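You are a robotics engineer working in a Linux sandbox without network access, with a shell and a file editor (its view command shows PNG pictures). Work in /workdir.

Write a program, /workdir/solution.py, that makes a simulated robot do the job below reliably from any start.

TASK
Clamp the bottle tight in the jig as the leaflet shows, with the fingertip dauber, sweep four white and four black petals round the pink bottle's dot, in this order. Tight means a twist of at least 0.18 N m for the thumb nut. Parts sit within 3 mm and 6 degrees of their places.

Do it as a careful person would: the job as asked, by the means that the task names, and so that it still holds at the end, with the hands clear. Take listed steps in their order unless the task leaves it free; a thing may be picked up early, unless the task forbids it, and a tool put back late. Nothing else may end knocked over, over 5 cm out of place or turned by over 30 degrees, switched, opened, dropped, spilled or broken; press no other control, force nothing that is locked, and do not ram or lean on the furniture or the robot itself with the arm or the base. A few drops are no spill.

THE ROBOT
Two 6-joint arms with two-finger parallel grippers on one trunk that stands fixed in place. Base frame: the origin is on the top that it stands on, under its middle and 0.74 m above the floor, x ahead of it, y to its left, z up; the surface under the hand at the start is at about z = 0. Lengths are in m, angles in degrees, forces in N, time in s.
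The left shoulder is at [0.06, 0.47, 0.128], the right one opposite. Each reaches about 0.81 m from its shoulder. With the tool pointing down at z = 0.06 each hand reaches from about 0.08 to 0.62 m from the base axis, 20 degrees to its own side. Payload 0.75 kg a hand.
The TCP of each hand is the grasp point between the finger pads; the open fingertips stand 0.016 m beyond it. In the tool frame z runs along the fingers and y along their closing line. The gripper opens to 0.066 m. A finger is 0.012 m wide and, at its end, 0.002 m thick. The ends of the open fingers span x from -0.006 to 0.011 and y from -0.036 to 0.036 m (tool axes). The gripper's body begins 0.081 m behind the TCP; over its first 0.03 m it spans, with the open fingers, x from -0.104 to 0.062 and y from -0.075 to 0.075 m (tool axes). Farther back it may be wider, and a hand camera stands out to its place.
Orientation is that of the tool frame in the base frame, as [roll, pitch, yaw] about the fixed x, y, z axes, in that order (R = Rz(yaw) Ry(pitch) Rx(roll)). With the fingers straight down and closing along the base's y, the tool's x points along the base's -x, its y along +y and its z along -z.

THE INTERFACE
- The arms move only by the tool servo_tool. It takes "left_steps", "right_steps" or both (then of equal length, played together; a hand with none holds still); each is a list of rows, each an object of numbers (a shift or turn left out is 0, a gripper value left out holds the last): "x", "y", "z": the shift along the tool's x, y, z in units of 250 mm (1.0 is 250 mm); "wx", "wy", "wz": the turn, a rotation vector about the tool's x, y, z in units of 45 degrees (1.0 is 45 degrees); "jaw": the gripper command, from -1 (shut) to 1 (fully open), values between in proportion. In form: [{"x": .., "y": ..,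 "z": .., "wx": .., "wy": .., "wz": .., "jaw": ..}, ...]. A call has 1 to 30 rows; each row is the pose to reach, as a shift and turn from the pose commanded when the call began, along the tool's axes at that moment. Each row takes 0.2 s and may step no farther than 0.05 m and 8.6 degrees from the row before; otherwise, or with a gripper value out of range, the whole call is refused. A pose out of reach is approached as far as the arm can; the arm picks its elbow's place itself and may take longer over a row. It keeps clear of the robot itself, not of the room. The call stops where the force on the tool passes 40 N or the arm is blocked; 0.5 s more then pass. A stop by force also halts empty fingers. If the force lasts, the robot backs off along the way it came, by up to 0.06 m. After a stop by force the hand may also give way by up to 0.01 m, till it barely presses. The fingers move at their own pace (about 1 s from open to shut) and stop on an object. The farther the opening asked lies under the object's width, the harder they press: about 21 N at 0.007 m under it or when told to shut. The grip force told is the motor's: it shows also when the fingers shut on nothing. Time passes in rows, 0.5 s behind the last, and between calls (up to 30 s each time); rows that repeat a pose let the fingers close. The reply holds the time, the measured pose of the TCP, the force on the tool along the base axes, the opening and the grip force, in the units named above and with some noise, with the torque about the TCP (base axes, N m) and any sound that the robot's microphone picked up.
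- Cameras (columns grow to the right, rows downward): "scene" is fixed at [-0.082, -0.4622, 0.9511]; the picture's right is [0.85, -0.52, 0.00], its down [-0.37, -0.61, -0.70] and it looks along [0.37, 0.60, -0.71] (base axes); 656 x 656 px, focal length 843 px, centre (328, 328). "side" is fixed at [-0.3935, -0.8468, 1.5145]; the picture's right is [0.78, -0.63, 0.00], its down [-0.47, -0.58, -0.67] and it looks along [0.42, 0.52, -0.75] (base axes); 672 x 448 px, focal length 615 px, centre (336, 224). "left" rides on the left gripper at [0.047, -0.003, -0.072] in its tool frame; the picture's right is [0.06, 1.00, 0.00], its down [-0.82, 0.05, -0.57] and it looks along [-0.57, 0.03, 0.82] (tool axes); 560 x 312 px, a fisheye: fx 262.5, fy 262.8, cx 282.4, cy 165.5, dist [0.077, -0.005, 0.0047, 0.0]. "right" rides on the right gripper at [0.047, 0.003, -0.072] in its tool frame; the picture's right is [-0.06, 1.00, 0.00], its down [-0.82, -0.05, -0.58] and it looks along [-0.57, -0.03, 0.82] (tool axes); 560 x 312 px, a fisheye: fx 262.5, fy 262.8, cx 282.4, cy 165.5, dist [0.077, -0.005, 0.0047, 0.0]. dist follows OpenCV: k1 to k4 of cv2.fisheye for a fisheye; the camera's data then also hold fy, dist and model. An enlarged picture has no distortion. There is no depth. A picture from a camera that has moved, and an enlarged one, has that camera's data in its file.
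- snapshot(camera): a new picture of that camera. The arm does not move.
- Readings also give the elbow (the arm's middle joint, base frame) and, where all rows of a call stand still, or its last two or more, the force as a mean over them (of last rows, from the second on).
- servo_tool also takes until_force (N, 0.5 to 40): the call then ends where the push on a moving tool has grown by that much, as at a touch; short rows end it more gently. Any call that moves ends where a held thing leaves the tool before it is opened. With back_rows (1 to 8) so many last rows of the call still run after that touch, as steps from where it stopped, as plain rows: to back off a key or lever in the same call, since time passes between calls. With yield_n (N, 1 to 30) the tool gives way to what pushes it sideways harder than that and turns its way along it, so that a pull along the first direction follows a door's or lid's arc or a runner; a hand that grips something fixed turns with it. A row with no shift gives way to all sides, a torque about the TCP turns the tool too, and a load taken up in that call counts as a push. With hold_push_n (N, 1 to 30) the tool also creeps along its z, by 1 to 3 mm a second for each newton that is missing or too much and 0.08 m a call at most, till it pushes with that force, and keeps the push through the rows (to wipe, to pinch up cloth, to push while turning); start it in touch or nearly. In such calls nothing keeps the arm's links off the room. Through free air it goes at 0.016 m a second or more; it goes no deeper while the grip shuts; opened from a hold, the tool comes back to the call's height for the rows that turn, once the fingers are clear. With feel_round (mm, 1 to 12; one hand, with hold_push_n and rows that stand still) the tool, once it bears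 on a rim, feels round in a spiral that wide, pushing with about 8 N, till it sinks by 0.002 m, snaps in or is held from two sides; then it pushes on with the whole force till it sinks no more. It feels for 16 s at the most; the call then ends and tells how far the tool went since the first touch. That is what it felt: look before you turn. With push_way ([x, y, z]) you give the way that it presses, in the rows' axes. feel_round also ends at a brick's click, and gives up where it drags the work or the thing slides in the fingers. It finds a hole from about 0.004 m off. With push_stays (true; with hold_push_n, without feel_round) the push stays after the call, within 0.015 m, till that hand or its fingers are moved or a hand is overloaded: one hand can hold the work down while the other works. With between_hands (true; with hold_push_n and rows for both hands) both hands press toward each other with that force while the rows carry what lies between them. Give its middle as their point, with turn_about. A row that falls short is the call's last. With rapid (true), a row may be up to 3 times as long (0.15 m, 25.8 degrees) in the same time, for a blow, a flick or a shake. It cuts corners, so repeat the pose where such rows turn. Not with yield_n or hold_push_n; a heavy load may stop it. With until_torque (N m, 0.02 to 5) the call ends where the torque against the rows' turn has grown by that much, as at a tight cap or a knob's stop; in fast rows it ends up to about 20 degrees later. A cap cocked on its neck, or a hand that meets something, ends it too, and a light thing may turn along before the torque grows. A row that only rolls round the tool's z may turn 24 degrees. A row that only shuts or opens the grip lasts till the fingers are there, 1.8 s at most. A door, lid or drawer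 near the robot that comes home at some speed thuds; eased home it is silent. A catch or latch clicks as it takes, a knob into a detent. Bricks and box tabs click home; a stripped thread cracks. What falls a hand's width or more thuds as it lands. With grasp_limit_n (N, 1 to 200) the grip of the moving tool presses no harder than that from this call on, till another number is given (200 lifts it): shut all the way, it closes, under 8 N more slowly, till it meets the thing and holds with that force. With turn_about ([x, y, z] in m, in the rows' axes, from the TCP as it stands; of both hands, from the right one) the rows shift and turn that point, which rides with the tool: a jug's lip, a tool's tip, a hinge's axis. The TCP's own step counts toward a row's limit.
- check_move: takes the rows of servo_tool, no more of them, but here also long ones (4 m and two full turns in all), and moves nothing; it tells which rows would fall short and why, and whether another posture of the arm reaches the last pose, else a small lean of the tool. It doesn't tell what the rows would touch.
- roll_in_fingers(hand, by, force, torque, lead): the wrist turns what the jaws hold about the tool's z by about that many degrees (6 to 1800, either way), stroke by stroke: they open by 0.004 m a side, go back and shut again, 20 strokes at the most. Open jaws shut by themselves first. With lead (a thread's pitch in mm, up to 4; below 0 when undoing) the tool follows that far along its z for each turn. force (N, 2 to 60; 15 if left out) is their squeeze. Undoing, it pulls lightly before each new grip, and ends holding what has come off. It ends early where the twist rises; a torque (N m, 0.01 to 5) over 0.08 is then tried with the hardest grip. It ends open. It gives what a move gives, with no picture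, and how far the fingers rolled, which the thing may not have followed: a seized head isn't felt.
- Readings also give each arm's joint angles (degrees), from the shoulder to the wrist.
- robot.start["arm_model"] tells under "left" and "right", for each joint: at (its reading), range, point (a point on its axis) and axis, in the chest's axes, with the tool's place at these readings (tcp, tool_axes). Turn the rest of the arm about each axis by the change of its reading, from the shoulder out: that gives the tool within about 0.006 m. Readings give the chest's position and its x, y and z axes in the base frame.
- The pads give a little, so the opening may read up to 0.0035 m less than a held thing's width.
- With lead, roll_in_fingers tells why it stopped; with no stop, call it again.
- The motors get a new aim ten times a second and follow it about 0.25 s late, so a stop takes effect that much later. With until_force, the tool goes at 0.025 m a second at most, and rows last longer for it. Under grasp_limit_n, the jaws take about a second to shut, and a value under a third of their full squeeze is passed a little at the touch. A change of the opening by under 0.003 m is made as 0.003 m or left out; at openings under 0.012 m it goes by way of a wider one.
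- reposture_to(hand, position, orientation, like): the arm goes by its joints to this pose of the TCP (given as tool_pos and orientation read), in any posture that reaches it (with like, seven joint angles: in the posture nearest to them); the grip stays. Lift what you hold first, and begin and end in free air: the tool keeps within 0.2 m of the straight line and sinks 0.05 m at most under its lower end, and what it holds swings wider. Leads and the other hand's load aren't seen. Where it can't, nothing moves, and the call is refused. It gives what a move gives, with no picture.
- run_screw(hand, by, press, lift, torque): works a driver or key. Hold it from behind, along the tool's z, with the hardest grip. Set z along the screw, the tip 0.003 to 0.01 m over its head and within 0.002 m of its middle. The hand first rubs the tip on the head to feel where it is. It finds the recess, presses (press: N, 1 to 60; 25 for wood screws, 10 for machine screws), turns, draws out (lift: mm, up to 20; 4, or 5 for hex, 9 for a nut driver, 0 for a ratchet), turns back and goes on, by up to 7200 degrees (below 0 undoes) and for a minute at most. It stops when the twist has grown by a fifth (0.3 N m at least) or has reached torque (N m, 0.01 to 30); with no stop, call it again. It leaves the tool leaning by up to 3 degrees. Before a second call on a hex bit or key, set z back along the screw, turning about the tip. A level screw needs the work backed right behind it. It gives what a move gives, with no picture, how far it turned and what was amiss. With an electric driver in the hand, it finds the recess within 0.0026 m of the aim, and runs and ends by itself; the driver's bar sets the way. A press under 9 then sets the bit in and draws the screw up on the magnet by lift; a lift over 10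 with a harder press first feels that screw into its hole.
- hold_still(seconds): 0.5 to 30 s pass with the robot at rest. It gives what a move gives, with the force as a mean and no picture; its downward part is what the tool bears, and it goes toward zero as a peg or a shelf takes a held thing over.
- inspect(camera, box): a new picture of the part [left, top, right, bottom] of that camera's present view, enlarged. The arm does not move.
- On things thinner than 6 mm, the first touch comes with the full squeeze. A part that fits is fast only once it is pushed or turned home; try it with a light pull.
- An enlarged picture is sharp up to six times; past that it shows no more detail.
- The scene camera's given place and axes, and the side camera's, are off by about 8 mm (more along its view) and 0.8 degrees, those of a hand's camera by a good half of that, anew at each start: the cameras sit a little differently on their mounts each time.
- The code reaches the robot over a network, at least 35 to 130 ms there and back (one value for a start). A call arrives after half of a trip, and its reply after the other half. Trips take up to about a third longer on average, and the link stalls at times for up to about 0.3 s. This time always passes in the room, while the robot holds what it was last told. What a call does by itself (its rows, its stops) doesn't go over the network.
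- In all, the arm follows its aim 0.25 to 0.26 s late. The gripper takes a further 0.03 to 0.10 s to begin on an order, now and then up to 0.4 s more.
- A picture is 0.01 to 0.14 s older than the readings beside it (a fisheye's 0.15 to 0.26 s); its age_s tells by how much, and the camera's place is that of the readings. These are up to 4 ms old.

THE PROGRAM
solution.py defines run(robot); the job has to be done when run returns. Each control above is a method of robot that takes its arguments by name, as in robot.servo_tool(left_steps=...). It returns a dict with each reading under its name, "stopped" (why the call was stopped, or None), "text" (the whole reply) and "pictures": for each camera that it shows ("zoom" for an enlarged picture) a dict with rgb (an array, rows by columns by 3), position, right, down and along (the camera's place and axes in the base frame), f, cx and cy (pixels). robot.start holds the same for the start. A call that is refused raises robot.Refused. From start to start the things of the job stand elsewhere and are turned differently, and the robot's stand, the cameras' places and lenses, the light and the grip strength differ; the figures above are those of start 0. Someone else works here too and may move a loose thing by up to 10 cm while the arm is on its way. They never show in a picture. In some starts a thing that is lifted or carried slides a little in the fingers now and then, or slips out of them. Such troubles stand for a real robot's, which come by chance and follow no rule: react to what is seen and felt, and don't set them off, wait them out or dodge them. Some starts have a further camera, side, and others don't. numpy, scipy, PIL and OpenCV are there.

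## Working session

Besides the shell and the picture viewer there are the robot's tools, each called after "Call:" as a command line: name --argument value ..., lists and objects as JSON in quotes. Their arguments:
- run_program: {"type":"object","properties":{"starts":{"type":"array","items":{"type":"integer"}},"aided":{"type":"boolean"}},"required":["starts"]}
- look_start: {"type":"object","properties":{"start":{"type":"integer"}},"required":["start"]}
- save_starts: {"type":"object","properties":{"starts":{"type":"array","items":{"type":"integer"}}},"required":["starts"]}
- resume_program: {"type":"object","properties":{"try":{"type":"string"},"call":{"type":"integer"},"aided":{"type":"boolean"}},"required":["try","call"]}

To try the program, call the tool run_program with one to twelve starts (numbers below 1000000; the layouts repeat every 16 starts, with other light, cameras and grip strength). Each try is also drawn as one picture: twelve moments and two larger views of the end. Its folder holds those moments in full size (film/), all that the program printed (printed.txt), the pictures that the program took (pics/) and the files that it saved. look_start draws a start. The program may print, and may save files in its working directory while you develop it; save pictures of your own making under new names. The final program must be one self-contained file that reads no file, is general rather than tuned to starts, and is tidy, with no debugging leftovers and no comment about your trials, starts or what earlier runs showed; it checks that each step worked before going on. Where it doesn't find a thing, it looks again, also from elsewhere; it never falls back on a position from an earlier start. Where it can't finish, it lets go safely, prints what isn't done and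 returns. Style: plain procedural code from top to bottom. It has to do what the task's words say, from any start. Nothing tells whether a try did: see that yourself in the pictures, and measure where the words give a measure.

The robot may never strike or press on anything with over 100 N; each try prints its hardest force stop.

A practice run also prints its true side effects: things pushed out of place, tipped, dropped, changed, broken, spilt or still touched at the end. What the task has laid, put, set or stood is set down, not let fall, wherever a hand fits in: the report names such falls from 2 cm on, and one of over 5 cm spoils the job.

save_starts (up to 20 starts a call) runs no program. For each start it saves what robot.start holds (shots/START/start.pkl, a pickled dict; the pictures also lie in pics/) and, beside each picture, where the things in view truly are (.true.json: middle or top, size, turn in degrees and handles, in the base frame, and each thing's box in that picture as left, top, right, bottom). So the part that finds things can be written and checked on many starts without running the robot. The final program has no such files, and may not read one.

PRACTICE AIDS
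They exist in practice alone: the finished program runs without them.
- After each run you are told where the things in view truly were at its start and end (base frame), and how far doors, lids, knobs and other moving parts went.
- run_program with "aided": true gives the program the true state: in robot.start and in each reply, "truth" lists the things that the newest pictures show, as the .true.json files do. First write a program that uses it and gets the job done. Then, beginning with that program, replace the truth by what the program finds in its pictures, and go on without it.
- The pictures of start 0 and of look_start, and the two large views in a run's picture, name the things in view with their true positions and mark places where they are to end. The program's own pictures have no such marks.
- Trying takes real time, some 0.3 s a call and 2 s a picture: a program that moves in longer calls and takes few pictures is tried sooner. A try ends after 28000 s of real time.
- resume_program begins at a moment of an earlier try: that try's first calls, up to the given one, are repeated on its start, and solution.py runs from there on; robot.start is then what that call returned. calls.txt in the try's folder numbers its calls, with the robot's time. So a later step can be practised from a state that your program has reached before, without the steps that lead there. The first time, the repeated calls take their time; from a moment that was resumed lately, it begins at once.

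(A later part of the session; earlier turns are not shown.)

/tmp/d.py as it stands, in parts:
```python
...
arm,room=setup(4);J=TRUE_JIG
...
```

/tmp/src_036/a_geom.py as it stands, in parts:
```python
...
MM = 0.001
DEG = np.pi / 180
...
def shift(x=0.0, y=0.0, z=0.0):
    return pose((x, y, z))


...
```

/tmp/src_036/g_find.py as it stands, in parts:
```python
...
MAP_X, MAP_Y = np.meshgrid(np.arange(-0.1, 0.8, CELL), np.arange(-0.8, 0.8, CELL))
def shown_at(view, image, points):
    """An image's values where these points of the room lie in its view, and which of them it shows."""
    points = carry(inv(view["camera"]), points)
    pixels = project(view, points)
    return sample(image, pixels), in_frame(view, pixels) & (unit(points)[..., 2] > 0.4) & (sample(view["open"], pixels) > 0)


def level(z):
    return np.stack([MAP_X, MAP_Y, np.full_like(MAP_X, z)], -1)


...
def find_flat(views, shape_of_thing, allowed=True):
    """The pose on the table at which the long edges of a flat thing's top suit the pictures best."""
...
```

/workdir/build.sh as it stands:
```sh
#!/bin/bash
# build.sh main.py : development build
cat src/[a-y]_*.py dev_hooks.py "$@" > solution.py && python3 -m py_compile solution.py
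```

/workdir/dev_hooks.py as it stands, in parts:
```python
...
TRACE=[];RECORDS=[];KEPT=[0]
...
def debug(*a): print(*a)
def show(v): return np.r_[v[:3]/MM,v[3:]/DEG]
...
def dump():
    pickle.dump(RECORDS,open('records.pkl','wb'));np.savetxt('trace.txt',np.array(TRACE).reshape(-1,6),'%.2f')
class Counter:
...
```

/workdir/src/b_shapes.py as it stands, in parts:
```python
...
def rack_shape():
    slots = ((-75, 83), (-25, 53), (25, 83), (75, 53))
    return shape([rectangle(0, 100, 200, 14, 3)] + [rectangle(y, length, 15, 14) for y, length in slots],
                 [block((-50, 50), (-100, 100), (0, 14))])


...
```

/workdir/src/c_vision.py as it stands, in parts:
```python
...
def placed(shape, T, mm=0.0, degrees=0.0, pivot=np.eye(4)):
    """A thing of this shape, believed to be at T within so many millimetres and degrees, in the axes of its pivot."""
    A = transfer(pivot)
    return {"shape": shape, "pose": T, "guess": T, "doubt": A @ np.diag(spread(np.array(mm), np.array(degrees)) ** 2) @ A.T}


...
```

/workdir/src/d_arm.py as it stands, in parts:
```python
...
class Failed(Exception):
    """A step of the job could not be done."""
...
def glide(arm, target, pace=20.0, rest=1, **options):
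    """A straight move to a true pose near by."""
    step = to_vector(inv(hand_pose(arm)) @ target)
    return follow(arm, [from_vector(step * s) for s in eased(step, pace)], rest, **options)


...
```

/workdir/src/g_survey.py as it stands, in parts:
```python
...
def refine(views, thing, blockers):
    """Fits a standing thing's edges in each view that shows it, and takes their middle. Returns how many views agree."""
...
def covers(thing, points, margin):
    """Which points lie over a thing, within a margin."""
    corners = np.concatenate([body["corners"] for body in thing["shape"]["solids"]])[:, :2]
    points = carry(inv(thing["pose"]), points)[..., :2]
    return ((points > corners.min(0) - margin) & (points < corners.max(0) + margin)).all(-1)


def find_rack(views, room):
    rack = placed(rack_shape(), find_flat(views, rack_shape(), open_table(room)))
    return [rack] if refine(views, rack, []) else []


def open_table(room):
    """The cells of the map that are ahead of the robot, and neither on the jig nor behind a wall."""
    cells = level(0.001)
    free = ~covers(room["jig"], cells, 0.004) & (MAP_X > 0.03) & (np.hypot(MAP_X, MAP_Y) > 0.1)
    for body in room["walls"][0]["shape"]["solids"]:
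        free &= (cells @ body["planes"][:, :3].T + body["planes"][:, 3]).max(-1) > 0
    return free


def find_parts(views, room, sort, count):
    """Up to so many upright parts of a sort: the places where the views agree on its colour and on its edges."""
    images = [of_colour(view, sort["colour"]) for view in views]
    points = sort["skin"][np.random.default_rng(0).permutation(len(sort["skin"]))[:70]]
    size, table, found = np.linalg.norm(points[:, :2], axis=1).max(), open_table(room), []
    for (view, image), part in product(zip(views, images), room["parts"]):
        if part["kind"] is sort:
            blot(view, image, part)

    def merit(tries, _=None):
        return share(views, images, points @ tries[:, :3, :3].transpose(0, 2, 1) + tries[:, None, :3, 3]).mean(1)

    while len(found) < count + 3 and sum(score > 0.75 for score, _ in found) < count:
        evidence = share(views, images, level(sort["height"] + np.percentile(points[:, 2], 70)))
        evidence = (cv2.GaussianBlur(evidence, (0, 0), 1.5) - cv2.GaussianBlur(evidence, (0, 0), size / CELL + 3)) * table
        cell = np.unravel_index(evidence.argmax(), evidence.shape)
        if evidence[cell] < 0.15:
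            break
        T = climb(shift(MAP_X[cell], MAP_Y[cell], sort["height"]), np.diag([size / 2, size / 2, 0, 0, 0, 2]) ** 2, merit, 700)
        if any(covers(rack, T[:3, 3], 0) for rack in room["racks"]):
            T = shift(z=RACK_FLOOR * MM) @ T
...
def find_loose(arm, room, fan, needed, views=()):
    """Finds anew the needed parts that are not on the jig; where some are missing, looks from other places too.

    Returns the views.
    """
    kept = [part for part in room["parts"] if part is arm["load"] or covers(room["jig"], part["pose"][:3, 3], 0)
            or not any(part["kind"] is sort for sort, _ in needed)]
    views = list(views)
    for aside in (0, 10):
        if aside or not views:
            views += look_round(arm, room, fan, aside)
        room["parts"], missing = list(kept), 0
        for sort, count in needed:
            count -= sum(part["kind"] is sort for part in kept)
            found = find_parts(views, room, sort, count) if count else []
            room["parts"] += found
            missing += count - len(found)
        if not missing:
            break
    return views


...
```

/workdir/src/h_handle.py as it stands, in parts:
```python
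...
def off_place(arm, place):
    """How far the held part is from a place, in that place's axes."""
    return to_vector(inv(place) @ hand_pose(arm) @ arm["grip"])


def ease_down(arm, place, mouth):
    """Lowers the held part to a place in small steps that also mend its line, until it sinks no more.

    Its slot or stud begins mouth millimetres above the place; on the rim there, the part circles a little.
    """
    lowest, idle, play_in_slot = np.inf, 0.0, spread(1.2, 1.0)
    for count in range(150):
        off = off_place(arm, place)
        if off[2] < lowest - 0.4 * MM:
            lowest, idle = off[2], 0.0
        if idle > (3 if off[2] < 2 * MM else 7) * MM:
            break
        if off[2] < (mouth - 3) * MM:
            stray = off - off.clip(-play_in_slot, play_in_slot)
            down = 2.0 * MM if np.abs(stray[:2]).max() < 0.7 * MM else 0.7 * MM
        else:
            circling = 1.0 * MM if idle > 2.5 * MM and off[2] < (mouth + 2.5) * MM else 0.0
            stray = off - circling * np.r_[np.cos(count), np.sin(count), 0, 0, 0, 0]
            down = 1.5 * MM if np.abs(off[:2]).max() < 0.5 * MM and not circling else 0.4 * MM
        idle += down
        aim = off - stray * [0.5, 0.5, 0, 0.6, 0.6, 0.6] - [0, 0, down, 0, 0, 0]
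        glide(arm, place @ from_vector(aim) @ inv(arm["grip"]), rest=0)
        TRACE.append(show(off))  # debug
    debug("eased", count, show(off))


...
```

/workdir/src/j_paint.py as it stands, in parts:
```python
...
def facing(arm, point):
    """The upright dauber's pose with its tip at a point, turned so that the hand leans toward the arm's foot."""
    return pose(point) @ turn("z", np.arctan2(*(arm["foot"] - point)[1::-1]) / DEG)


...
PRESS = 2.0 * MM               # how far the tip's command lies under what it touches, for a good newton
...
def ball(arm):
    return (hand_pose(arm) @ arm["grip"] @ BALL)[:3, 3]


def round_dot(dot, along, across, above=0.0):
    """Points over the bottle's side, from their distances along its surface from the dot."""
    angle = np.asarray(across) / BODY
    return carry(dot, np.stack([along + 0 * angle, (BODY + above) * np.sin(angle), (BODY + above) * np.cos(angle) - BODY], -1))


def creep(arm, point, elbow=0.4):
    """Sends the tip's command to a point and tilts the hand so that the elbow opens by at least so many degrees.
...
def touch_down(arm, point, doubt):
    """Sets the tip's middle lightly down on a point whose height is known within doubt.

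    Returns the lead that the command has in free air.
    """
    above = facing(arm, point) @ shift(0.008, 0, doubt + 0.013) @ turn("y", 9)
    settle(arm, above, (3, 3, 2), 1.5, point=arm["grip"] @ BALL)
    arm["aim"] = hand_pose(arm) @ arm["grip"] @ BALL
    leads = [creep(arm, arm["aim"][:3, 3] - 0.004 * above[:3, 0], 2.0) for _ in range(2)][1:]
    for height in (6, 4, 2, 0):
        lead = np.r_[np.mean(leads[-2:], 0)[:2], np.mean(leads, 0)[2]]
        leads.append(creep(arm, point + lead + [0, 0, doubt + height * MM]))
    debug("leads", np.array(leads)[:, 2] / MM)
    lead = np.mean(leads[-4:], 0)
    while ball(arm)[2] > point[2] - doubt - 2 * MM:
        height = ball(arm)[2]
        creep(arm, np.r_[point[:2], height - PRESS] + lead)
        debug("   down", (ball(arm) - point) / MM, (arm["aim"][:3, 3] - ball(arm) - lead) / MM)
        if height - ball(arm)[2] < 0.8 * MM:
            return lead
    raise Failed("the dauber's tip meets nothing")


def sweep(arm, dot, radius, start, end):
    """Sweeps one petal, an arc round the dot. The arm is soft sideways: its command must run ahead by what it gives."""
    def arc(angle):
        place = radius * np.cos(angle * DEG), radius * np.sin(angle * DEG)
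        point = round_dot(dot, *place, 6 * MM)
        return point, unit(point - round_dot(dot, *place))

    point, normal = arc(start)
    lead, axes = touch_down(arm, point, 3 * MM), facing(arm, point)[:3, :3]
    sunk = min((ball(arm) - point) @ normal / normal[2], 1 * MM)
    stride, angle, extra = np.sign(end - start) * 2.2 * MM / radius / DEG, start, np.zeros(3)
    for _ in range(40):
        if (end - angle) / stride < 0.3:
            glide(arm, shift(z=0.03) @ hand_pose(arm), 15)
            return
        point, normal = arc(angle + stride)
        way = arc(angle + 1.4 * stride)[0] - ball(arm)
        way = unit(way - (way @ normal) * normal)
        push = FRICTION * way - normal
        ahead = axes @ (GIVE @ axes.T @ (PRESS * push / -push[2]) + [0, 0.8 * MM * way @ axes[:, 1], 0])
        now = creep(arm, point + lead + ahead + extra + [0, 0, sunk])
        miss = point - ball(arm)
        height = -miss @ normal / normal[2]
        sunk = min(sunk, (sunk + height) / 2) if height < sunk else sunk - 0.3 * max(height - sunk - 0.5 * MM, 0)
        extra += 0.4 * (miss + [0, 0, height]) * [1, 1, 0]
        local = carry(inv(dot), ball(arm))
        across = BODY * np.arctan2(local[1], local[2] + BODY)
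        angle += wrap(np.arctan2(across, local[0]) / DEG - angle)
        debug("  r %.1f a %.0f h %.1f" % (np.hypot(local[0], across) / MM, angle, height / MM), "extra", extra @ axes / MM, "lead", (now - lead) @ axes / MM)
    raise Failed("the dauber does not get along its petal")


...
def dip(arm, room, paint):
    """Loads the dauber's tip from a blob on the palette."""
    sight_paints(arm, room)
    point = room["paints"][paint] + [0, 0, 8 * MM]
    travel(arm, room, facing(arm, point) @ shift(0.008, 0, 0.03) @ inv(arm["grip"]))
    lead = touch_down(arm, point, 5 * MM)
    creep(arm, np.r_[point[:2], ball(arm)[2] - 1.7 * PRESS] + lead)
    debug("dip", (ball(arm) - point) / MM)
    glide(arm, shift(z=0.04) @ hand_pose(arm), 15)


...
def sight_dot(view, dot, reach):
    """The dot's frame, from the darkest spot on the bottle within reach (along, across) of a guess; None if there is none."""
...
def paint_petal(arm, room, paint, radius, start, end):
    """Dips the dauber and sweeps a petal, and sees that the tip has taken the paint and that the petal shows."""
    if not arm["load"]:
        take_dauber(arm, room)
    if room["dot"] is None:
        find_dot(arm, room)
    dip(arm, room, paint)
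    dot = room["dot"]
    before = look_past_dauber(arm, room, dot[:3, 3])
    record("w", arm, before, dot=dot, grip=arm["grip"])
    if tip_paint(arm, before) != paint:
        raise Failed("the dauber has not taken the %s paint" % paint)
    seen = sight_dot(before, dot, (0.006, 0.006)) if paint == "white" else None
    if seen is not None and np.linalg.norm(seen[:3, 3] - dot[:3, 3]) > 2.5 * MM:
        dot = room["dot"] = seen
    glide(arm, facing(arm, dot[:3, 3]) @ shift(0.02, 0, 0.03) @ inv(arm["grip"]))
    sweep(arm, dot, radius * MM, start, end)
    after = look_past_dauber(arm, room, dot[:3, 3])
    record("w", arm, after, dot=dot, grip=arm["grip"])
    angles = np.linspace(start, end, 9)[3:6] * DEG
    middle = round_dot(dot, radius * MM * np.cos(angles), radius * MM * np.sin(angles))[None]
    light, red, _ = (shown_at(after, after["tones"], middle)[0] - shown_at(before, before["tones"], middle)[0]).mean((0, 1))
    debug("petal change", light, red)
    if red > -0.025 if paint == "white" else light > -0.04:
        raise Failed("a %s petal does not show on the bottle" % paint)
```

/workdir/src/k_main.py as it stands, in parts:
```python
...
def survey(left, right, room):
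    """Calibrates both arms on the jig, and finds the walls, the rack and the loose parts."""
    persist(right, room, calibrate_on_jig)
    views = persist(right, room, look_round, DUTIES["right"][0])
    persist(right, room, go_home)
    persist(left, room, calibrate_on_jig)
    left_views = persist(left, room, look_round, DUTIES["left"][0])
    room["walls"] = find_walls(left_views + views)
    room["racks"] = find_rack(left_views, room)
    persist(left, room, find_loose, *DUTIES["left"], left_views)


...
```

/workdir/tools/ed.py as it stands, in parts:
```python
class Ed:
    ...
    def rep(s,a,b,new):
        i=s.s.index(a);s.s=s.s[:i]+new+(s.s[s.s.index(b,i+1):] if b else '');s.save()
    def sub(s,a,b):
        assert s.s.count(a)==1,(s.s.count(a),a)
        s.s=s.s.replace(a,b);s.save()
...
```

```bash
cd /workdir; grep -c "left the tool" runs/036_start*/log.txt runs/041_start*/log.txt | grep -v ":0"; cat tools/ed.py; cp -r src /tmp/src_041; python3 - <<'E'
import sys; sys.path.insert(0,'tools')
from ed import Ed
e=Ed('h_handle.py')
e.sub("        TRACE.append(show(off))  # debug\n","        TRACE.append(np.r_[count, show(off), down / MM, before, arm['force'] @ place[:3, :3], show(off_place(arm, place))[2]])  # debug\n")
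e.sub("        idle += down\n","        idle += down\n        before = arm['force'] @ place[:3, :3]\n        if before[2] > 22 or off[2] < -2 * MM:\n            break\n")
E
sed -i 's/np.array(TRACE).reshape(-1,6)/np.array(TRACE)/' dev_hooks.py; grep -n "before" src/h_handle.py
```

```text
runs/036_start5/log.txt:1
runs/036_start7/log.txt:1
runs/036_start8/log.txt:1
runs/041_start1/log.txt:1
class Ed:
    def __init__(s,p): s.p='/workdir/src/'+p;s.s=open(s.p).read()
    def rep(s,a,b,new):
        i=s.s.index(a);s.s=s.s[:i]+new+(s.s[s.s.index(b,i+1):] if b else '');s.save()
    def sub(s,a,b):
        assert s.s.count(a)==1,(s.s.count(a),a)
        s.s=s.s.replace(a,b);s.save()
    def add(s,t): s.s+=t;s.save()
    def save(s): open(s.p,'w').write(s.s)
143:        before = arm['force'] @ place[:3, :3]
144:        if before[2] > 22 or off[2] < -2 * MM:
148:        TRACE.append(np.r_[count, show(off), down / MM, before, arm['force'] @ place[:3, :3], show(off_place(arm, place))[2]])  # debug
```

```bash
cd /workdir; python3 - <<'E'
import sys; sys.path.insert(0,'tools')
from ed import Ed
e=Ed('g_survey.py')
e.rep("def find_rack(views, room):","    for body in room[\"walls\"][0]",'''def find_rack(arm, room, views):
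    rack = placed(rack_shape(), find_flat(views, rack_shape(), open_table(arm, room)))
    return [rack] if refine(views, rack, []) else []


def open_table(arm, room):
    """The cells of the map that are ahead of the robot and within an arm's reach, and neither on the jig nor behind a wall."""
    cells = level(0.001)
    away = np.linalg.norm(cells - arm["foot"] - arm["errors"][10:] * MM, axis=-1)
    free = ~covers(room["jig"], cells, 0.004) & (MAP_X > 0.03) & (np.hypot(MAP_X, MAP_Y) > 0.1) & (away > 0.115) & (away < 0.65)
''')
e.sub("def find_parts(views, room, sort, count):","def find_parts(arm, room, views, sort, count):")
e.sub("open_table(room), []","open_table(arm, room), []")
e.sub("while len(found) < count + 3 and","while len(found) < count + 6 and")
e.sub("find_parts(views, room, sort, count) if count","find_parts(arm, room, views, sort, count) if count")
e=Ed('k_main.py')
e.sub("find_rack(left_views, room)","find_rack(left, room, left_views)")
e=Ed('j_paint.py')
e.rep("    lead = np.mean(leads[-4:], 0)\n","    raise Failed(\"the dauber's tip meets nothing\")",'''    lead, stalled = np.mean(leads[-4:], 0), False
    while ball(arm)[2] > point[2] - doubt - 2 * MM:
        height = ball(arm)[2]
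        creep(arm, np.r_[point[:2], height - (2 if stalled else 1) * PRESS] + lead)
        debug("   down", (ball(arm) - point) / MM, (arm["aim"][:3, 3] - ball(arm) - lead) / MM)
        if stalled and height - ball(arm)[2] < 0.8 * MM:
            return lead
        stalled = height - ball(arm)[2] < 0.8 * MM
''')
e.sub("    sunk = min((ball(arm) - point) @ normal / normal[2], 1 * MM)\n","    sunk = (ball(arm) - point) @ normal / normal[2]\n")
e.sub("        sunk = min(sunk, (sunk + height) / 2) if height < sunk else sunk - 0.3 * max(height - sunk - 0.5 * MM, 0)\n",
      "        sunk = max(min(sunk, (sunk + height) / 2), height - PRESS / 2)\n")
e.sub("    raise Failed(\"the dauber does not get along its petal\")","        if np.linalg.norm(now - lead) > 0.02 or np.linalg.norm(miss) > 0.008:\n            break\n    raise Failed(\"the dauber does not get along its petal\")")
e.sub('''    lead = touch_down(arm, point, 5 * MM)
    creep(arm, np.r_[point[:2], ball(arm)[2] - 1.7 * PRESS] + lead)
''','''    touch_down(arm, point, 5 * MM)
''')
e.rep('    seen = sight_dot(before, dot, (0.006, 0.006))','    glide(arm, facing(arm, dot[:3, 3]) @ shift(0.02','')
e.rep('    angles = np.linspace(start, end, 9)[3:6] * DEG','    debug("petal change"','''    angles = np.linspace(start, end, 9)[1:-1] * DEG
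    line = round_dot(dot, radius * MM * np.cos(angles), radius * MM * np.sin(angles))[None]
    change = shown_at(after, after["tones"], line)[0] - shown_at(before, before["tones"], line)[0]
    light, red, _ = np.percentile(change[0], 25, axis=0)
''')
E
grep -n "find_parts\|open_table\|find_rack" src/* tools/*.py dev*.py | cut -c1-150; sed -n '/^def find_dot/,/^def paint_petal/p' src/j_paint.py
```

```text
src/g_survey.py:90:def find_rack(arm, room, views):
src/g_survey.py:91:    rack = placed(rack_shape(), find_flat(views, rack_shape(), open_table(arm, room)))
src/g_survey.py:95:def open_table(arm, room):
src/g_survey.py:105:def find_parts(arm, room, views, sort, count):
src/g_survey.py:109:    size, table, found = np.linalg.norm(points[:, :2], axis=1).max(), open_table(arm, room), []
src/g_survey.py:165:            found = find_parts(arm, room, views, sort, count) if count else []
src/k_main.py:63:    room["racks"] = find_rack(left, room, left_views)
def find_dot(arm, room):
    """Finds the dot on the bottle's upper side, from either side of it."""
    guess = room["jig"]["pose"] @ shift(0, -0.055, AXIS * MM + BODY) @ turn("z", 90)
    for aside in (0.04, -0.04):
        room["dot"] = sight_dot(look_past_dauber(arm, room, guess[:3, 3], aside), guess, (0.03, 0.022))
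        if room["dot"] is not None:
            debug("DOT", where(room, room["dot"]))
            return
    raise Failed("the bottle's dot is not found")


def paint_petal(arm, room, paint, radius, start, end):
```

```bash
cd /workdir; ./build.sh tools/common.py
```

```text
(no output)
```

Call:
run_program --starts '[0,1,2,3,4,5,7,9,10,12,13,14]' --aided true

```text
start 0: the program ran to its end; ended at 1818 s after 1535 calls; force stops 0; side effects: none; picture: runs/042_start0/film.png
truly, at the start (base frame, m): bottle saddle middle [0.499, 0.213, 0.023], turned 6.0 degrees; end stop middle [0.43, 0.485, 0.043], turned -90.0 degrees; bottle saddle middle [0.304, 0.399, 0.023], turned 152.0 degrees; end stop middle [0.43, 0.385, 0.043], turned -90.0 degrees; neck rest middle [0.177, 0.31, 0.037], turned -140.0 degrees; clamp bar middle [0.203, 0.471, 0.007], turned 158.0 degrees; pink bottle middle [0.43, 0.1, 0.04], turned 0.0 degrees; thumb nut middle [0.361, 0.246, 0.009], turned -58.0 degrees; thumb nut middle [0.463, 0.581, 0.009], turned -14.0 degrees; fingertip dauber middle [0.432, -0.125, 0.05], turned -90.0 degrees; drying rack middle [0.28, -0.285, 0.014], turned -90.0 degrees; resin palette middle [0.445, -0.273, 0.008], turned 82.0 degrees; drying rack leaflet middle [0.624, -0.335, 0.133], turned -90.0 degrees
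truly, at the end (base frame, m): bottle saddle middle [0.275, 0.095, 0.029], turned -90.0 degrees; end stop middle [0.275, -0.044, 0.045], turned -90.0 degrees; bottle saddle middle [0.275, 0.005, 0.029], turned 90.0 degrees; end stop middle [0.275, 0.264, 0.045], turned -90.0 degrees; neck rest middle [0.274, 0.2, 0.055], turned -91.0 degrees; clamp bar middle [0.275, 0.201, 0.099], turned 90.0 degrees; pink bottle middle [0.275, 0.11, 0.073], turned 0.0 degrees; thumb nut middle [0.239, 0.2, 0.115], turned -131.0 degrees; thumb nut middle [0.311, 0.2, 0.115], turned 6.0 degrees; fingertip dauber middle [0.433, -0.125, 0.05], turned -85.0 degrees; drying rack middle [0.28, -0.285, 0.014], turned -90.0 degrees; resin palette middle [0.451, -0.269, 0.008], turned 82.0 degrees; drying rack leaflet middle [0.624, -0.335, 0.133], turned -90.0 degrees

start 1: the program ran to its end; ended at 1797 s after 1385 calls; force stops 0; side effects: none; picture: runs/042_start1/film.png
truly, at the start (base frame, m): bottle saddle middle [0.369, 0.304, 0.023], turned 68.0 degrees; end stop middle [0.43, 0.485, 0.043], turned -90.0 degrees; bottle saddle middle [0.31, 0.461, 0.023], turned -38.0 degrees; end stop middle [0.43, 0.385, 0.043], turned -90.0 degrees; neck rest middle [0.462, 0.56, 0.037], turned -70.0 degrees; clamp bar middle [0.126, 0.354, 0.007], turned 116.0 degrees; pink bottle middle [0.43, 0.1, 0.04], turned 0.0 degrees; thumb nut middle [0.347, 0.161, 0.009], turned 160.0 degrees; thumb nut middle [0.326, 0.555, 0.009], turned -57.0 degrees; fingertip dauber middle [0.432, -0.125, 0.05], turned -90.0 degrees; drying rack middle [0.28, -0.285, 0.014], turned -90.0 degrees; resin palette middle [0.461, -0.279, 0.008], turned 85.0 degrees; drying rack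 leaflet middle [0.624, -0.335, 0.133], turned -90.0 degrees
truly, at the end (base frame, m): bottle saddle middle [0.275, 0.005, 0.029], turned 90.0 degrees; end stop middle [0.275, -0.045, 0.045], turned -90.0 degrees; bottle saddle middle [0.275, 0.095, 0.029], turned -90.0 degrees; end stop middle [0.275, 0.264, 0.045], turned -90.0 degrees; neck rest middle [0.275, 0.2, 0.055], turned -90.0 degrees; clamp bar middle [0.274, 0.2, 0.099], turned -90.0 degrees; pink bottle middle [0.275, 0.112, 0.073], turned 0.0 degrees; thumb nut middle [0.311, 0.2, 0.115], turned -69.0 degrees; thumb nut middle [0.239, 0.2, 0.115], turned -71.0 degrees; fingertip dauber middle [0.429, -0.127, 0.05], turned -92.0 degrees; drying rack middle [0.28, -0.285, 0.014], turned -90.0 degrees; resin palette middle [0.464, -0.274, 0.008], turned 84.0 degrees; drying rack leaflet middle [0.624, -0.335, 0.133], turned -90.0 degrees

start 2: the program ran to its end; ended at 1666 s after 1456 calls; force stops 0; side effects: none; picture: runs/042_start2/film.png
truly, at the start (base frame, m): bottle saddle middle [0.284, 0.468, 0.023], turned 129.0 degrees; end stop middle [0.43, 0.485, 0.043], turned -90.0 degrees; bottle saddle middle [0.357, 0.154, 0.023], turned 157.0 degrees; end stop middle [0.43, 0.385, 0.043], turned -90.0 degrees; neck rest middle [0.202, 0.376, 0.037], turned 78.0 degrees; clamp bar middle [0.388, 0.556, 0.007], turned -24.0 degrees; pink bottle middle [0.43, 0.1, 0.04], turned 0.0 degrees; thumb nut middle [0.339, 0.364, 0.009], turned 77.0 degrees; thumb nut middle [0.318, 0.53, 0.009], turned -18.0 degrees; fingertip dauber middle [0.432, -0.125, 0.05], turned -90.0 degrees; drying rack middle [0.28, -0.285, 0.014], turned -90.0 degrees; resin palette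 middle [0.442, -0.254, 0.008], turned 99.0 degrees; drying rack leaflet middle [0.624, -0.335, 0.133], turned -90.0 degrees
truly, at the end (base frame, m): bottle saddle middle [0.275, 0.005, 0.029], turned 90.0 degrees; end stop middle [0.275, -0.045, 0.045], turned -90.0 degrees; bottle saddle middle [0.275, 0.095, 0.029], turned 90.0 degrees; end stop middle [0.275, 0.264, 0.045], turned -90.0 degrees; neck rest middle [0.275, 0.2, 0.055], turned 89.0 degrees; clamp bar middle [0.275, 0.199, 0.099], turned 90.0 degrees; pink bottle middle [0.275, 0.109, 0.073], turned 0.0 degrees; thumb nut middle [0.311, 0.2, 0.115], turned -15.0 degrees; thumb nut middle [0.239, 0.2, 0.115], turned -130.0 degrees; fingertip dauber middle [0.431, -0.125, 0.05], turned -91.0 degrees; drying rack middle [0.28, -0.285, 0.014], turned -90.0 degrees; resin palette middle [0.441, -0.253, 0.008], turned 101.0 degrees; drying rack leaflet middle [0.624, -0.335, 0.133], turned -90.0 degrees

start 3: the program ran to its end; ended at 2053 s after 1686 calls; force stops 0; side effects: none; picture: runs/042_start3/film.png
truly, at the start (base frame, m): bottle saddle middle [0.354, 0.31, 0.023], turned -164.0 degrees; end stop middle [0.43, 0.485, 0.043], turned -90.0 degrees; bottle saddle middle [0.395, 0.562, 0.023], turned 116.0 degrees; end stop middle [0.43, 0.385, 0.043], turned -90.0 degrees; neck rest middle [0.314, 0.436, 0.037], turned -29.0 degrees; clamp bar middle [0.291, 0.521, 0.007], turned 86.0 degrees; pink bottle middle [0.43, 0.1, 0.04], turned 0.0 degrees; thumb nut middle [0.157, 0.269, 0.009], turned -81.0 degrees; thumb nut middle [0.168, 0.352, 0.009], turned 146.0 degrees; fingertip dauber middle [0.432, -0.125, 0.05], turned -90.0 degrees; drying rack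 middle [0.28, -0.285, 0.014], turned -90.0 degrees; resin palette middle [0.42, -0.23, 0.008], turned 93.0 degrees; drying rack leaflet middle [0.624, -0.335, 0.133], turned -90.0 degrees
truly, at the end (base frame, m): bottle saddle middle [0.273, 0.005, 0.032], turned -90.0 degrees; end stop middle [0.275, -0.047, 0.045], turned -90.0 degrees; bottle saddle middle [0.275, 0.095, 0.035], turned 90.0 degrees; end stop middle [0.275, 0.264, 0.045], turned -90.0 degrees; neck rest middle [0.274, 0.199, 0.055], turned -90.0 degrees; clamp bar middle [0.275, 0.2, 0.099], turned -89.0 degrees; pink bottle middle [0.269, 0.104, 0.077], turned -3.0 degrees; thumb nut middle [0.239, 0.2, 0.115], turned -146.0 degrees; thumb nut middle [0.311, 0.2, 0.115], turned 123.0 degrees; fingertip dauber middle [0.43, -0.127, 0.05], turned -91.0 degrees; drying rack middle [0.28, -0.285, 0.014], turned -90.0 degrees; resin palette middle [0.423, -0.228, 0.008], turned 94.0 degrees; drying rack leaflet middle [0.624, -0.335, 0.133], turned -90.0 degrees

start 4: the program ran to its end; ended at 1903 s after 1636 calls; force stops 0; side effects: none; picture: runs/042_start4/film.png
truly, at the start (base frame, m): bottle saddle middle [0.3, 0.547, 0.023], turned 85.0 degrees; end stop middle [0.43, 0.485, 0.043], turned -90.0 degrees; bottle saddle middle [0.339, 0.398, 0.023], turned -89.0 degrees; end stop middle [0.43, 0.385, 0.043], turned -90.0 degrees; neck rest middle [0.199, 0.275, 0.037], turned -33.0 degrees; clamp bar middle [0.213, 0.516, 0.007], turned 153.0 degrees; pink bottle middle [0.43, 0.1, 0.04], turned 0.0 degrees; thumb nut middle [0.337, 0.442, 0.009], turned -75.0 degrees; thumb nut middle [0.153, 0.356, 0.009], turned -85.0 degrees; fingertip dauber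 middle [0.432, -0.125, 0.05], turned -90.0 degrees; drying rack middle [0.28, -0.285, 0.014], turned -90.0 degrees; resin palette middle [0.426, -0.295, 0.008], turned 81.0 degrees; drying rack leaflet middle [0.624, -0.335, 0.133], turned -90.0 degrees
truly, at the end (base frame, m): bottle saddle middle [0.275, 0.095, 0.029], turned -90.0 degrees; end stop middle [0.275, -0.044, 0.045], turned -90.0 degrees; bottle saddle middle [0.275, 0.005, 0.029], turned -90.0 degrees; end stop middle [0.275, 0.264, 0.045], turned -90.0 degrees; neck rest middle [0.275, 0.2, 0.055], turned 90.0 degrees; clamp bar middle [0.275, 0.2, 0.099], turned -90.0 degrees; pink bottle middle [0.275, 0.111, 0.073], turned 0.0 degrees; thumb nut middle [0.239, 0.2, 0.115], turned -179.0 degrees; thumb nut middle [0.311, 0.2, 0.115], turned -43.0 degrees; fingertip dauber middle [0.431, -0.128, 0.05], turned -84.0 degrees; drying rack middle [0.28, -0.285, 0.014], turned -90.0 degrees; resin palette middle [0.43, -0.289, 0.008], turned 81.0 degrees; drying rack leaflet middle [0.624, -0.335, 0.133], turned -90.0 degrees

start 5: the program ran to its end; ended at 1722 s after 1394 calls; force stops 0; side effects: none; picture: runs/042_start5/film.png
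truly, at the start (base frame, m): bottle saddle middle [0.105, 0.258, 0.023], turned 15.0 degrees; end stop middle [0.43, 0.485, 0.043], turned -90.0 degrees; bottle saddle middle [0.44, 0.57, 0.023], turned -126.0 degrees; end stop middle [0.43, 0.385, 0.043], turned -90.0 degrees; neck rest middle [0.283, 0.346, 0.037], turned 71.0 degrees; clamp bar middle [0.232, 0.46, 0.007], turned -83.0 degrees; pink bottle middle [0.43, 0.1, 0.04], turned 0.0 degrees; thumb nut middle [0.358, 0.274, 0.009], turned -19.0 degrees; thumb nut middle [0.234, 0.58, 0.009], turned -96.0 degrees; fingertip dauber middle [0.432, -0.125, 0.05], turned -90.0 degrees; drying rack middle [0.28, -0.285, 0.014], turned -90.0 degrees; drying rack leaflet middle [0.624, -0.335, 0.133], turned -90.0 degrees; resin palette middle [0.442, -0.235, 0.008], turned 77.0 degrees
truly, at the end (base frame, m): bottle saddle middle [0.275, 0.005, 0.029], turned 90.0 degrees; end stop middle [0.275, -0.044, 0.045], turned -90.0 degrees; bottle saddle middle [0.275, 0.095, 0.029], turned -90.0 degrees; end stop middle [0.275, 0.264, 0.045], turned -90.0 degrees; neck rest middle [0.276, 0.199, 0.055], turned 90.0 degrees; clamp bar middle [0.275, 0.2, 0.099], turned -90.0 degrees; pink bottle middle [0.275, 0.111, 0.073], turned 0.0 degrees; thumb nut middle [0.239, 0.2, 0.115], turned 70.0 degrees; thumb nut middle [0.311, 0.2, 0.115], turned -103.0 degrees; fingertip dauber middle [0.431, -0.124, 0.05], turned -92.0 degrees; drying rack middle [0.28, -0.285, 0.014], turned -90.0 degrees; drying rack leaflet middle [0.624, -0.335, 0.133], turned -90.0 degrees; resin palette middle [0.445, -0.232, 0.008], turned 77.0 degrees

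start 7: the program ran to its end; ended at 1874 s after 1574 calls; force stops 0; side effects: none; picture: runs/042_start7/film.png
truly, at the start (base frame, m): bottle saddle middle [0.32, 0.441, 0.023], turned 58.0 degrees; end stop middle [0.43, 0.485, 0.043], turned -90.0 degrees; bottle saddle middle [0.219, 0.518, 0.023], turned 6.0 degrees; end stop middle [0.43, 0.385, 0.043], turned -90.0 degrees; neck rest middle [0.122, 0.347, 0.037], turned 133.0 degrees; clamp bar middle [0.502, 0.534, 0.007], turned -178.0 degrees; pink bottle middle [0.43, 0.1, 0.04], turned 0.0 degrees; thumb nut middle [0.22, 0.357, 0.009], turned -105.0 degrees; thumb nut middle [0.167, 0.181, 0.009], turned 65.0 degrees; fingertip dauber middle [0.432, -0.125, 0.05], turned -90.0 degrees; drying rack middle [0.28, -0.285, 0.014], turned -90.0 degrees; drying rack leaflet middle [0.624, -0.335, 0.133], turned -90.0 degrees; resin palette middle [0.462, -0.232, 0.008], turned 90.0 degrees
truly, at the end (base frame, m): bottle saddle middle [0.275, 0.005, 0.029], turned 90.0 degrees; end stop middle [0.275, -0.045, 0.045], turned -90.0 degrees; bottle saddle middle [0.275, 0.095, 0.029], turned -90.0 degrees; end stop middle [0.275, 0.264, 0.045], turned -90.0 degrees; neck rest middle [0.276, 0.2, 0.055], turned 90.0 degrees; clamp bar middle [0.275, 0.2, 0.099], turned -90.0 degrees; pink bottle middle [0.275, 0.11, 0.073], turned 0.0 degrees; thumb nut middle [0.239, 0.2, 0.115], turned -117.0 degrees; thumb nut middle [0.311, 0.2, 0.115], turned 168.0 degrees; fingertip dauber middle [0.431, -0.124, 0.05], turned -90.0 degrees; drying rack middle [0.28, -0.285, 0.014], turned -90.0 degrees; drying rack leaflet middle [0.624, -0.335, 0.133], turned -90.0 degrees; resin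 palette middle [0.466, -0.228, 0.008], turned 90.0 degrees

start 9: the program ran to its end; ended at 1592 s after 1320 calls; force stops 0; side effects: none; picture: runs/042_start9/film.png
truly, at the start (base frame, m): bottle saddle middle [0.424, 0.276, 0.023], turned 97.0 degrees; end stop middle [0.43, 0.485, 0.043], turned -90.0 degrees; bottle saddle middle [0.43, 0.335, 0.027], turned -90.0 degrees; end stop middle [0.43, 0.385, 0.043], turned -90.0 degrees; neck rest middle [0.331, 0.392, 0.037], turned 45.0 degrees; clamp bar middle [0.242, 0.548, 0.007], turned 87.0 degrees; pink bottle middle [0.43, 0.1, 0.04], turned 0.0 degrees; thumb nut middle [0.142, 0.25, 0.009], turned 7.0 degrees; thumb nut middle [0.314, 0.491, 0.009], turned 43.0 degrees; fingertip dauber middle [0.432, -0.125, 0.05], turned -90.0 degrees; drying rack middle [0.28, -0.285, 0.014], turned -90.0 degrees; resin palette middle [0.437, -0.267, 0.008], turned 56.0 degrees; drying rack leaflet middle [0.624, -0.335, 0.133], turned -90.0 degrees; jig leaflet middle [0.607, 0.113, 0.133], turned -90.0 degrees
truly, at the end (base frame, m): bottle saddle middle [0.275, 0.005, 0.029], turned 90.0 degrees; end stop middle [0.275, -0.045, 0.045], turned -90.0 degrees; bottle saddle middle [0.275, 0.095, 0.029], turned -90.0 degrees; end stop middle [0.275, 0.264, 0.045], turned -90.0 degrees; neck rest middle [0.275, 0.199, 0.055], turned 90.0 degrees; clamp bar middle [0.275, 0.199, 0.099], turned 90.0 degrees; pink bottle middle [0.275, 0.111, 0.073], turned 0.0 degrees; thumb nut middle [0.239, 0.2, 0.115], turned 19.0 degrees; thumb nut middle [0.311, 0.2, 0.115], turned -47.0 degrees; fingertip dauber middle [0.431, -0.127, 0.05], turned -91.0 degrees; drying rack middle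 [0.28, -0.285, 0.014], turned -90.0 degrees; resin palette middle [0.443, -0.262, 0.008], turned 56.0 degrees; drying rack leaflet middle [0.624, -0.335, 0.133], turned -90.0 degrees; jig leaflet middle [0.607, 0.113, 0.133], turned -90.0 degrees

start 10: the program ran to its end; ended at 2181 s after 1899 calls; force stops 0; side effects: none; picture: runs/042_start10/film.png
truly, at the start (base frame, m): bottle saddle middle [0.312, 0.414, 0.023], turned 21.0 degrees; end stop middle [0.43, 0.485, 0.043], turned -90.0 degrees; bottle saddle middle [0.146, 0.332, 0.023], turned -2.0 degrees; end stop middle [0.43, 0.385, 0.043], turned -90.0 degrees; neck rest middle [0.37, 0.556, 0.037], turned -18.0 degrees; clamp bar middle [0.455, 0.57, 0.007], turned -131.0 degrees; pink bottle middle [0.43, 0.1, 0.04], turned 0.0 degrees; thumb nut middle [0.243, 0.563, 0.009], turned 66.0 degrees; thumb nut middle [0.3, 0.337, 0.009], turned 48.0 degrees; fingertip dauber middle [0.432, -0.125, 0.05], turned -90.0 degrees; drying rack middle [0.28, -0.285, 0.014], turned -90.0 degrees; resin palette middle [0.433, -0.262, 0.008], turned 104.0 degrees; drying rack leaflet middle [0.624, -0.335, 0.133], turned -90.0 degrees; jig leaflet middle [0.61, 0.108, 0.133], turned -93.0 degrees
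truly, at the end (base frame, m): bottle saddle middle [0.275, 0.005, 0.029], turned 90.0 degrees; end stop middle [0.275, -0.046, 0.045], turned -90.0 degrees; bottle saddle middle [0.275, 0.095, 0.029], turned 90.0 degrees; end stop middle [0.275, 0.264, 0.045], turned -90.0 degrees; neck rest middle [0.275, 0.2, 0.055], turned -90.0 degrees; clamp bar middle [0.276, 0.2, 0.099], turned -90.0 degrees; pink bottle middle [0.275, 0.108, 0.073], turned 0.0 degrees; thumb nut middle [0.311, 0.2, 0.115], turned 98.0 degrees; thumb nut middle [0.239, 0.2, 0.115], turned -72.0 degrees; fingertip dauber middle [0.431, -0.123, 0.05], turned -91.0 degrees; drying rack middle [0.28, -0.285, 0.014], turned -90.0 degrees; resin palette middle [0.432, -0.259, 0.008], turned 105.0 degrees; drying rack leaflet middle [0.624, -0.335, 0.133], turned -90.0 degrees; jig leaflet middle [0.61, 0.108, 0.133], turned -93.0 degrees

start 12: the program ran to its end; ended at 1550 s after 1260 calls; force stops 0; side effects: none; picture: runs/042_start12/film.png
truly, at the start (base frame, m): bottle saddle middle [0.423, 0.564, 0.023], turned -116.0 degrees; end stop middle [0.43, 0.485, 0.043], turned -90.0 degrees; bottle saddle middle [0.259, 0.381, 0.023], turned -17.0 degrees; end stop middle [0.43, 0.385, 0.043], turned -90.0 degrees; neck rest middle [0.351, 0.299, 0.037], turned -112.0 degrees; clamp bar middle [0.316, 0.535, 0.007], turned -94.0 degrees; pink bottle middle [0.43, 0.1, 0.04], turned 0.0 degrees; thumb nut middle [0.258, 0.476, 0.009], turned 143.0 degrees; thumb nut middle [0.354, 0.102, 0.009], turned -43.0 degrees; fingertip dauber middle [0.432, -0.125, 0.05], turned -90.0 degrees; drying rack middle [0.28, -0.285, 0.014], turned -90.0 degrees; resin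 palette middle [0.424, -0.28, 0.008], turned 89.0 degrees; drying rack leaflet middle [0.624, -0.335, 0.133], turned -90.0 degrees
truly, at the end (base frame, m): bottle saddle middle [0.275, 0.095, 0.029], turned -90.0 degrees; end stop middle [0.275, -0.045, 0.045], turned -90.0 degrees; bottle saddle middle [0.275, 0.005, 0.029], turned 90.0 degrees; end stop middle [0.275, 0.264, 0.045], turned -90.0 degrees; neck rest middle [0.275, 0.201, 0.055], turned -90.0 degrees; clamp bar middle [0.275, 0.2, 0.099], turned -90.0 degrees; pink bottle middle [0.275, 0.11, 0.073], turned 0.0 degrees; thumb nut middle [0.239, 0.2, 0.115], turned 65.0 degrees; thumb nut middle [0.311, 0.2, 0.115], turned 16.0 degrees; fingertip dauber middle [0.428, -0.126, 0.05], turned -91.0 degrees; drying rack middle [0.28, -0.285, 0.014], turned -90.0 degrees; resin palette middle [0.425, -0.277, 0.008], turned 90.0 degrees; drying rack leaflet middle [0.624, -0.335, 0.133], turned -90.0 degrees

start 13: the program ran to its end; ended at 1703 s after 1385 calls; force stops 0; side effects: none; picture: runs/042_start13/film.png
truly, at the start (base frame, m): bottle saddle middle [0.11, 0.187, 0.023], turned 165.0 degrees; end stop middle [0.43, 0.485, 0.043], turned -90.0 degrees; bottle saddle middle [0.357, 0.26, 0.023], turned -4.0 degrees; end stop middle [0.43, 0.385, 0.043], turned -90.0 degrees; neck rest middle [0.228, 0.434, 0.037], turned -103.0 degrees; clamp bar middle [0.27, 0.537, 0.007], turned 31.0 degrees; pink bottle middle [0.43, 0.1, 0.04], turned 0.0 degrees; thumb nut middle [0.494, 0.538, 0.009], turned -174.0 degrees; thumb nut middle [0.453, 0.289, 0.009], turned 67.0 degrees; fingertip dauber middle [0.432, -0.125, 0.05], turned -90.0 degrees; drying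 rack middle [0.28, -0.285, 0.014], turned -90.0 degrees; resin palette middle [0.417, -0.27, 0.008], turned 94.0 degrees; drying rack leaflet middle [0.624, -0.335, 0.133], turned -90.0 degrees
truly, at the end (base frame, m): bottle saddle middle [0.275, 0.005, 0.029], turned -90.0 degrees; end stop middle [0.275, -0.045, 0.045], turned -90.0 degrees; bottle saddle middle [0.275, 0.095, 0.029], turned 90.0 degrees; end stop middle [0.275, 0.264, 0.045], turned -90.0 degrees; neck rest middle [0.275, 0.2, 0.055], turned -90.0 degrees; clamp bar middle [0.275, 0.2, 0.099], turned 90.0 degrees; pink bottle middle [0.275, 0.112, 0.073], turned 0.0 degrees; thumb nut middle [0.311, 0.2, 0.115], turned -147.0 degrees; thumb nut middle [0.239, 0.2, 0.115], turned 104.0 degrees; fingertip dauber middle [0.431, -0.124, 0.05], turned -92.0 degrees; drying rack middle [0.28, -0.285, 0.014], turned -90.0 degrees; resin palette middle [0.42, -0.267, 0.008], turned 94.0 degrees; drying rack leaflet middle [0.624, -0.335, 0.133], turned -90.0 degrees

start 14: the program ran to its end; ended at 1756 s after 1375 calls; force stops 0; side effects: none; picture: runs/042_start14/film.png
truly, at the start (base frame, m): bottle saddle middle [0.374, 0.563, 0.023], turned 175.0 degrees; end stop middle [0.43, 0.485, 0.043], turned -90.0 degrees; bottle saddle middle [0.321, 0.336, 0.023], turned -122.0 degrees; end stop middle [0.43, 0.385, 0.043], turned -90.0 degrees; neck rest middle [0.329, 0.439, 0.037], turned -63.0 degrees; clamp bar middle [0.147, 0.301, 0.007], turned -86.0 degrees; pink bottle middle [0.43, 0.1, 0.04], turned 0.0 degrees; thumb nut middle [0.235, 0.531, 0.009], turned -94.0 degrees; thumb nut middle [0.426, 0.565, 0.009], turned -12.0 degrees; fingertip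 dauber middle [0.432, -0.125, 0.05], turned -90.0 degrees; drying rack middle [0.28, -0.285, 0.014], turned -90.0 degrees; resin palette middle [0.425, -0.259, 0.008], turned 97.0 degrees; drying rack leaflet middle [0.624, -0.335, 0.133], turned -90.0 degrees
truly, at the end (base frame, m): bottle saddle middle [0.275, 0.095, 0.029], turned -90.0 degrees; end stop middle [0.275, -0.045, 0.045], turned -90.0 degrees; bottle saddle middle [0.275, 0.005, 0.029], turned -90.0 degrees; end stop middle [0.275, 0.264, 0.045], turned -90.0 degrees; neck rest middle [0.275, 0.199, 0.055], turned -90.0 degrees; clamp bar middle [0.274, 0.2, 0.099], turned -90.0 degrees; pink bottle middle [0.275, 0.111, 0.073], turned 0.0 degrees; thumb nut middle [0.239, 0.2, 0.115], turned -179.0 degrees; thumb nut middle [0.311, 0.2, 0.115], turned 16.0 degrees; fingertip dauber middle [0.431, -0.123, 0.05], turned -90.0 degrees; drying rack middle [0.28, -0.285, 0.014], turned -90.0 degrees; resin palette middle [0.428, -0.255, 0.008], turned 96.0 degrees; drying rack leaflet middle [0.624, -0.335, 0.133], turned -90.0 degrees
```

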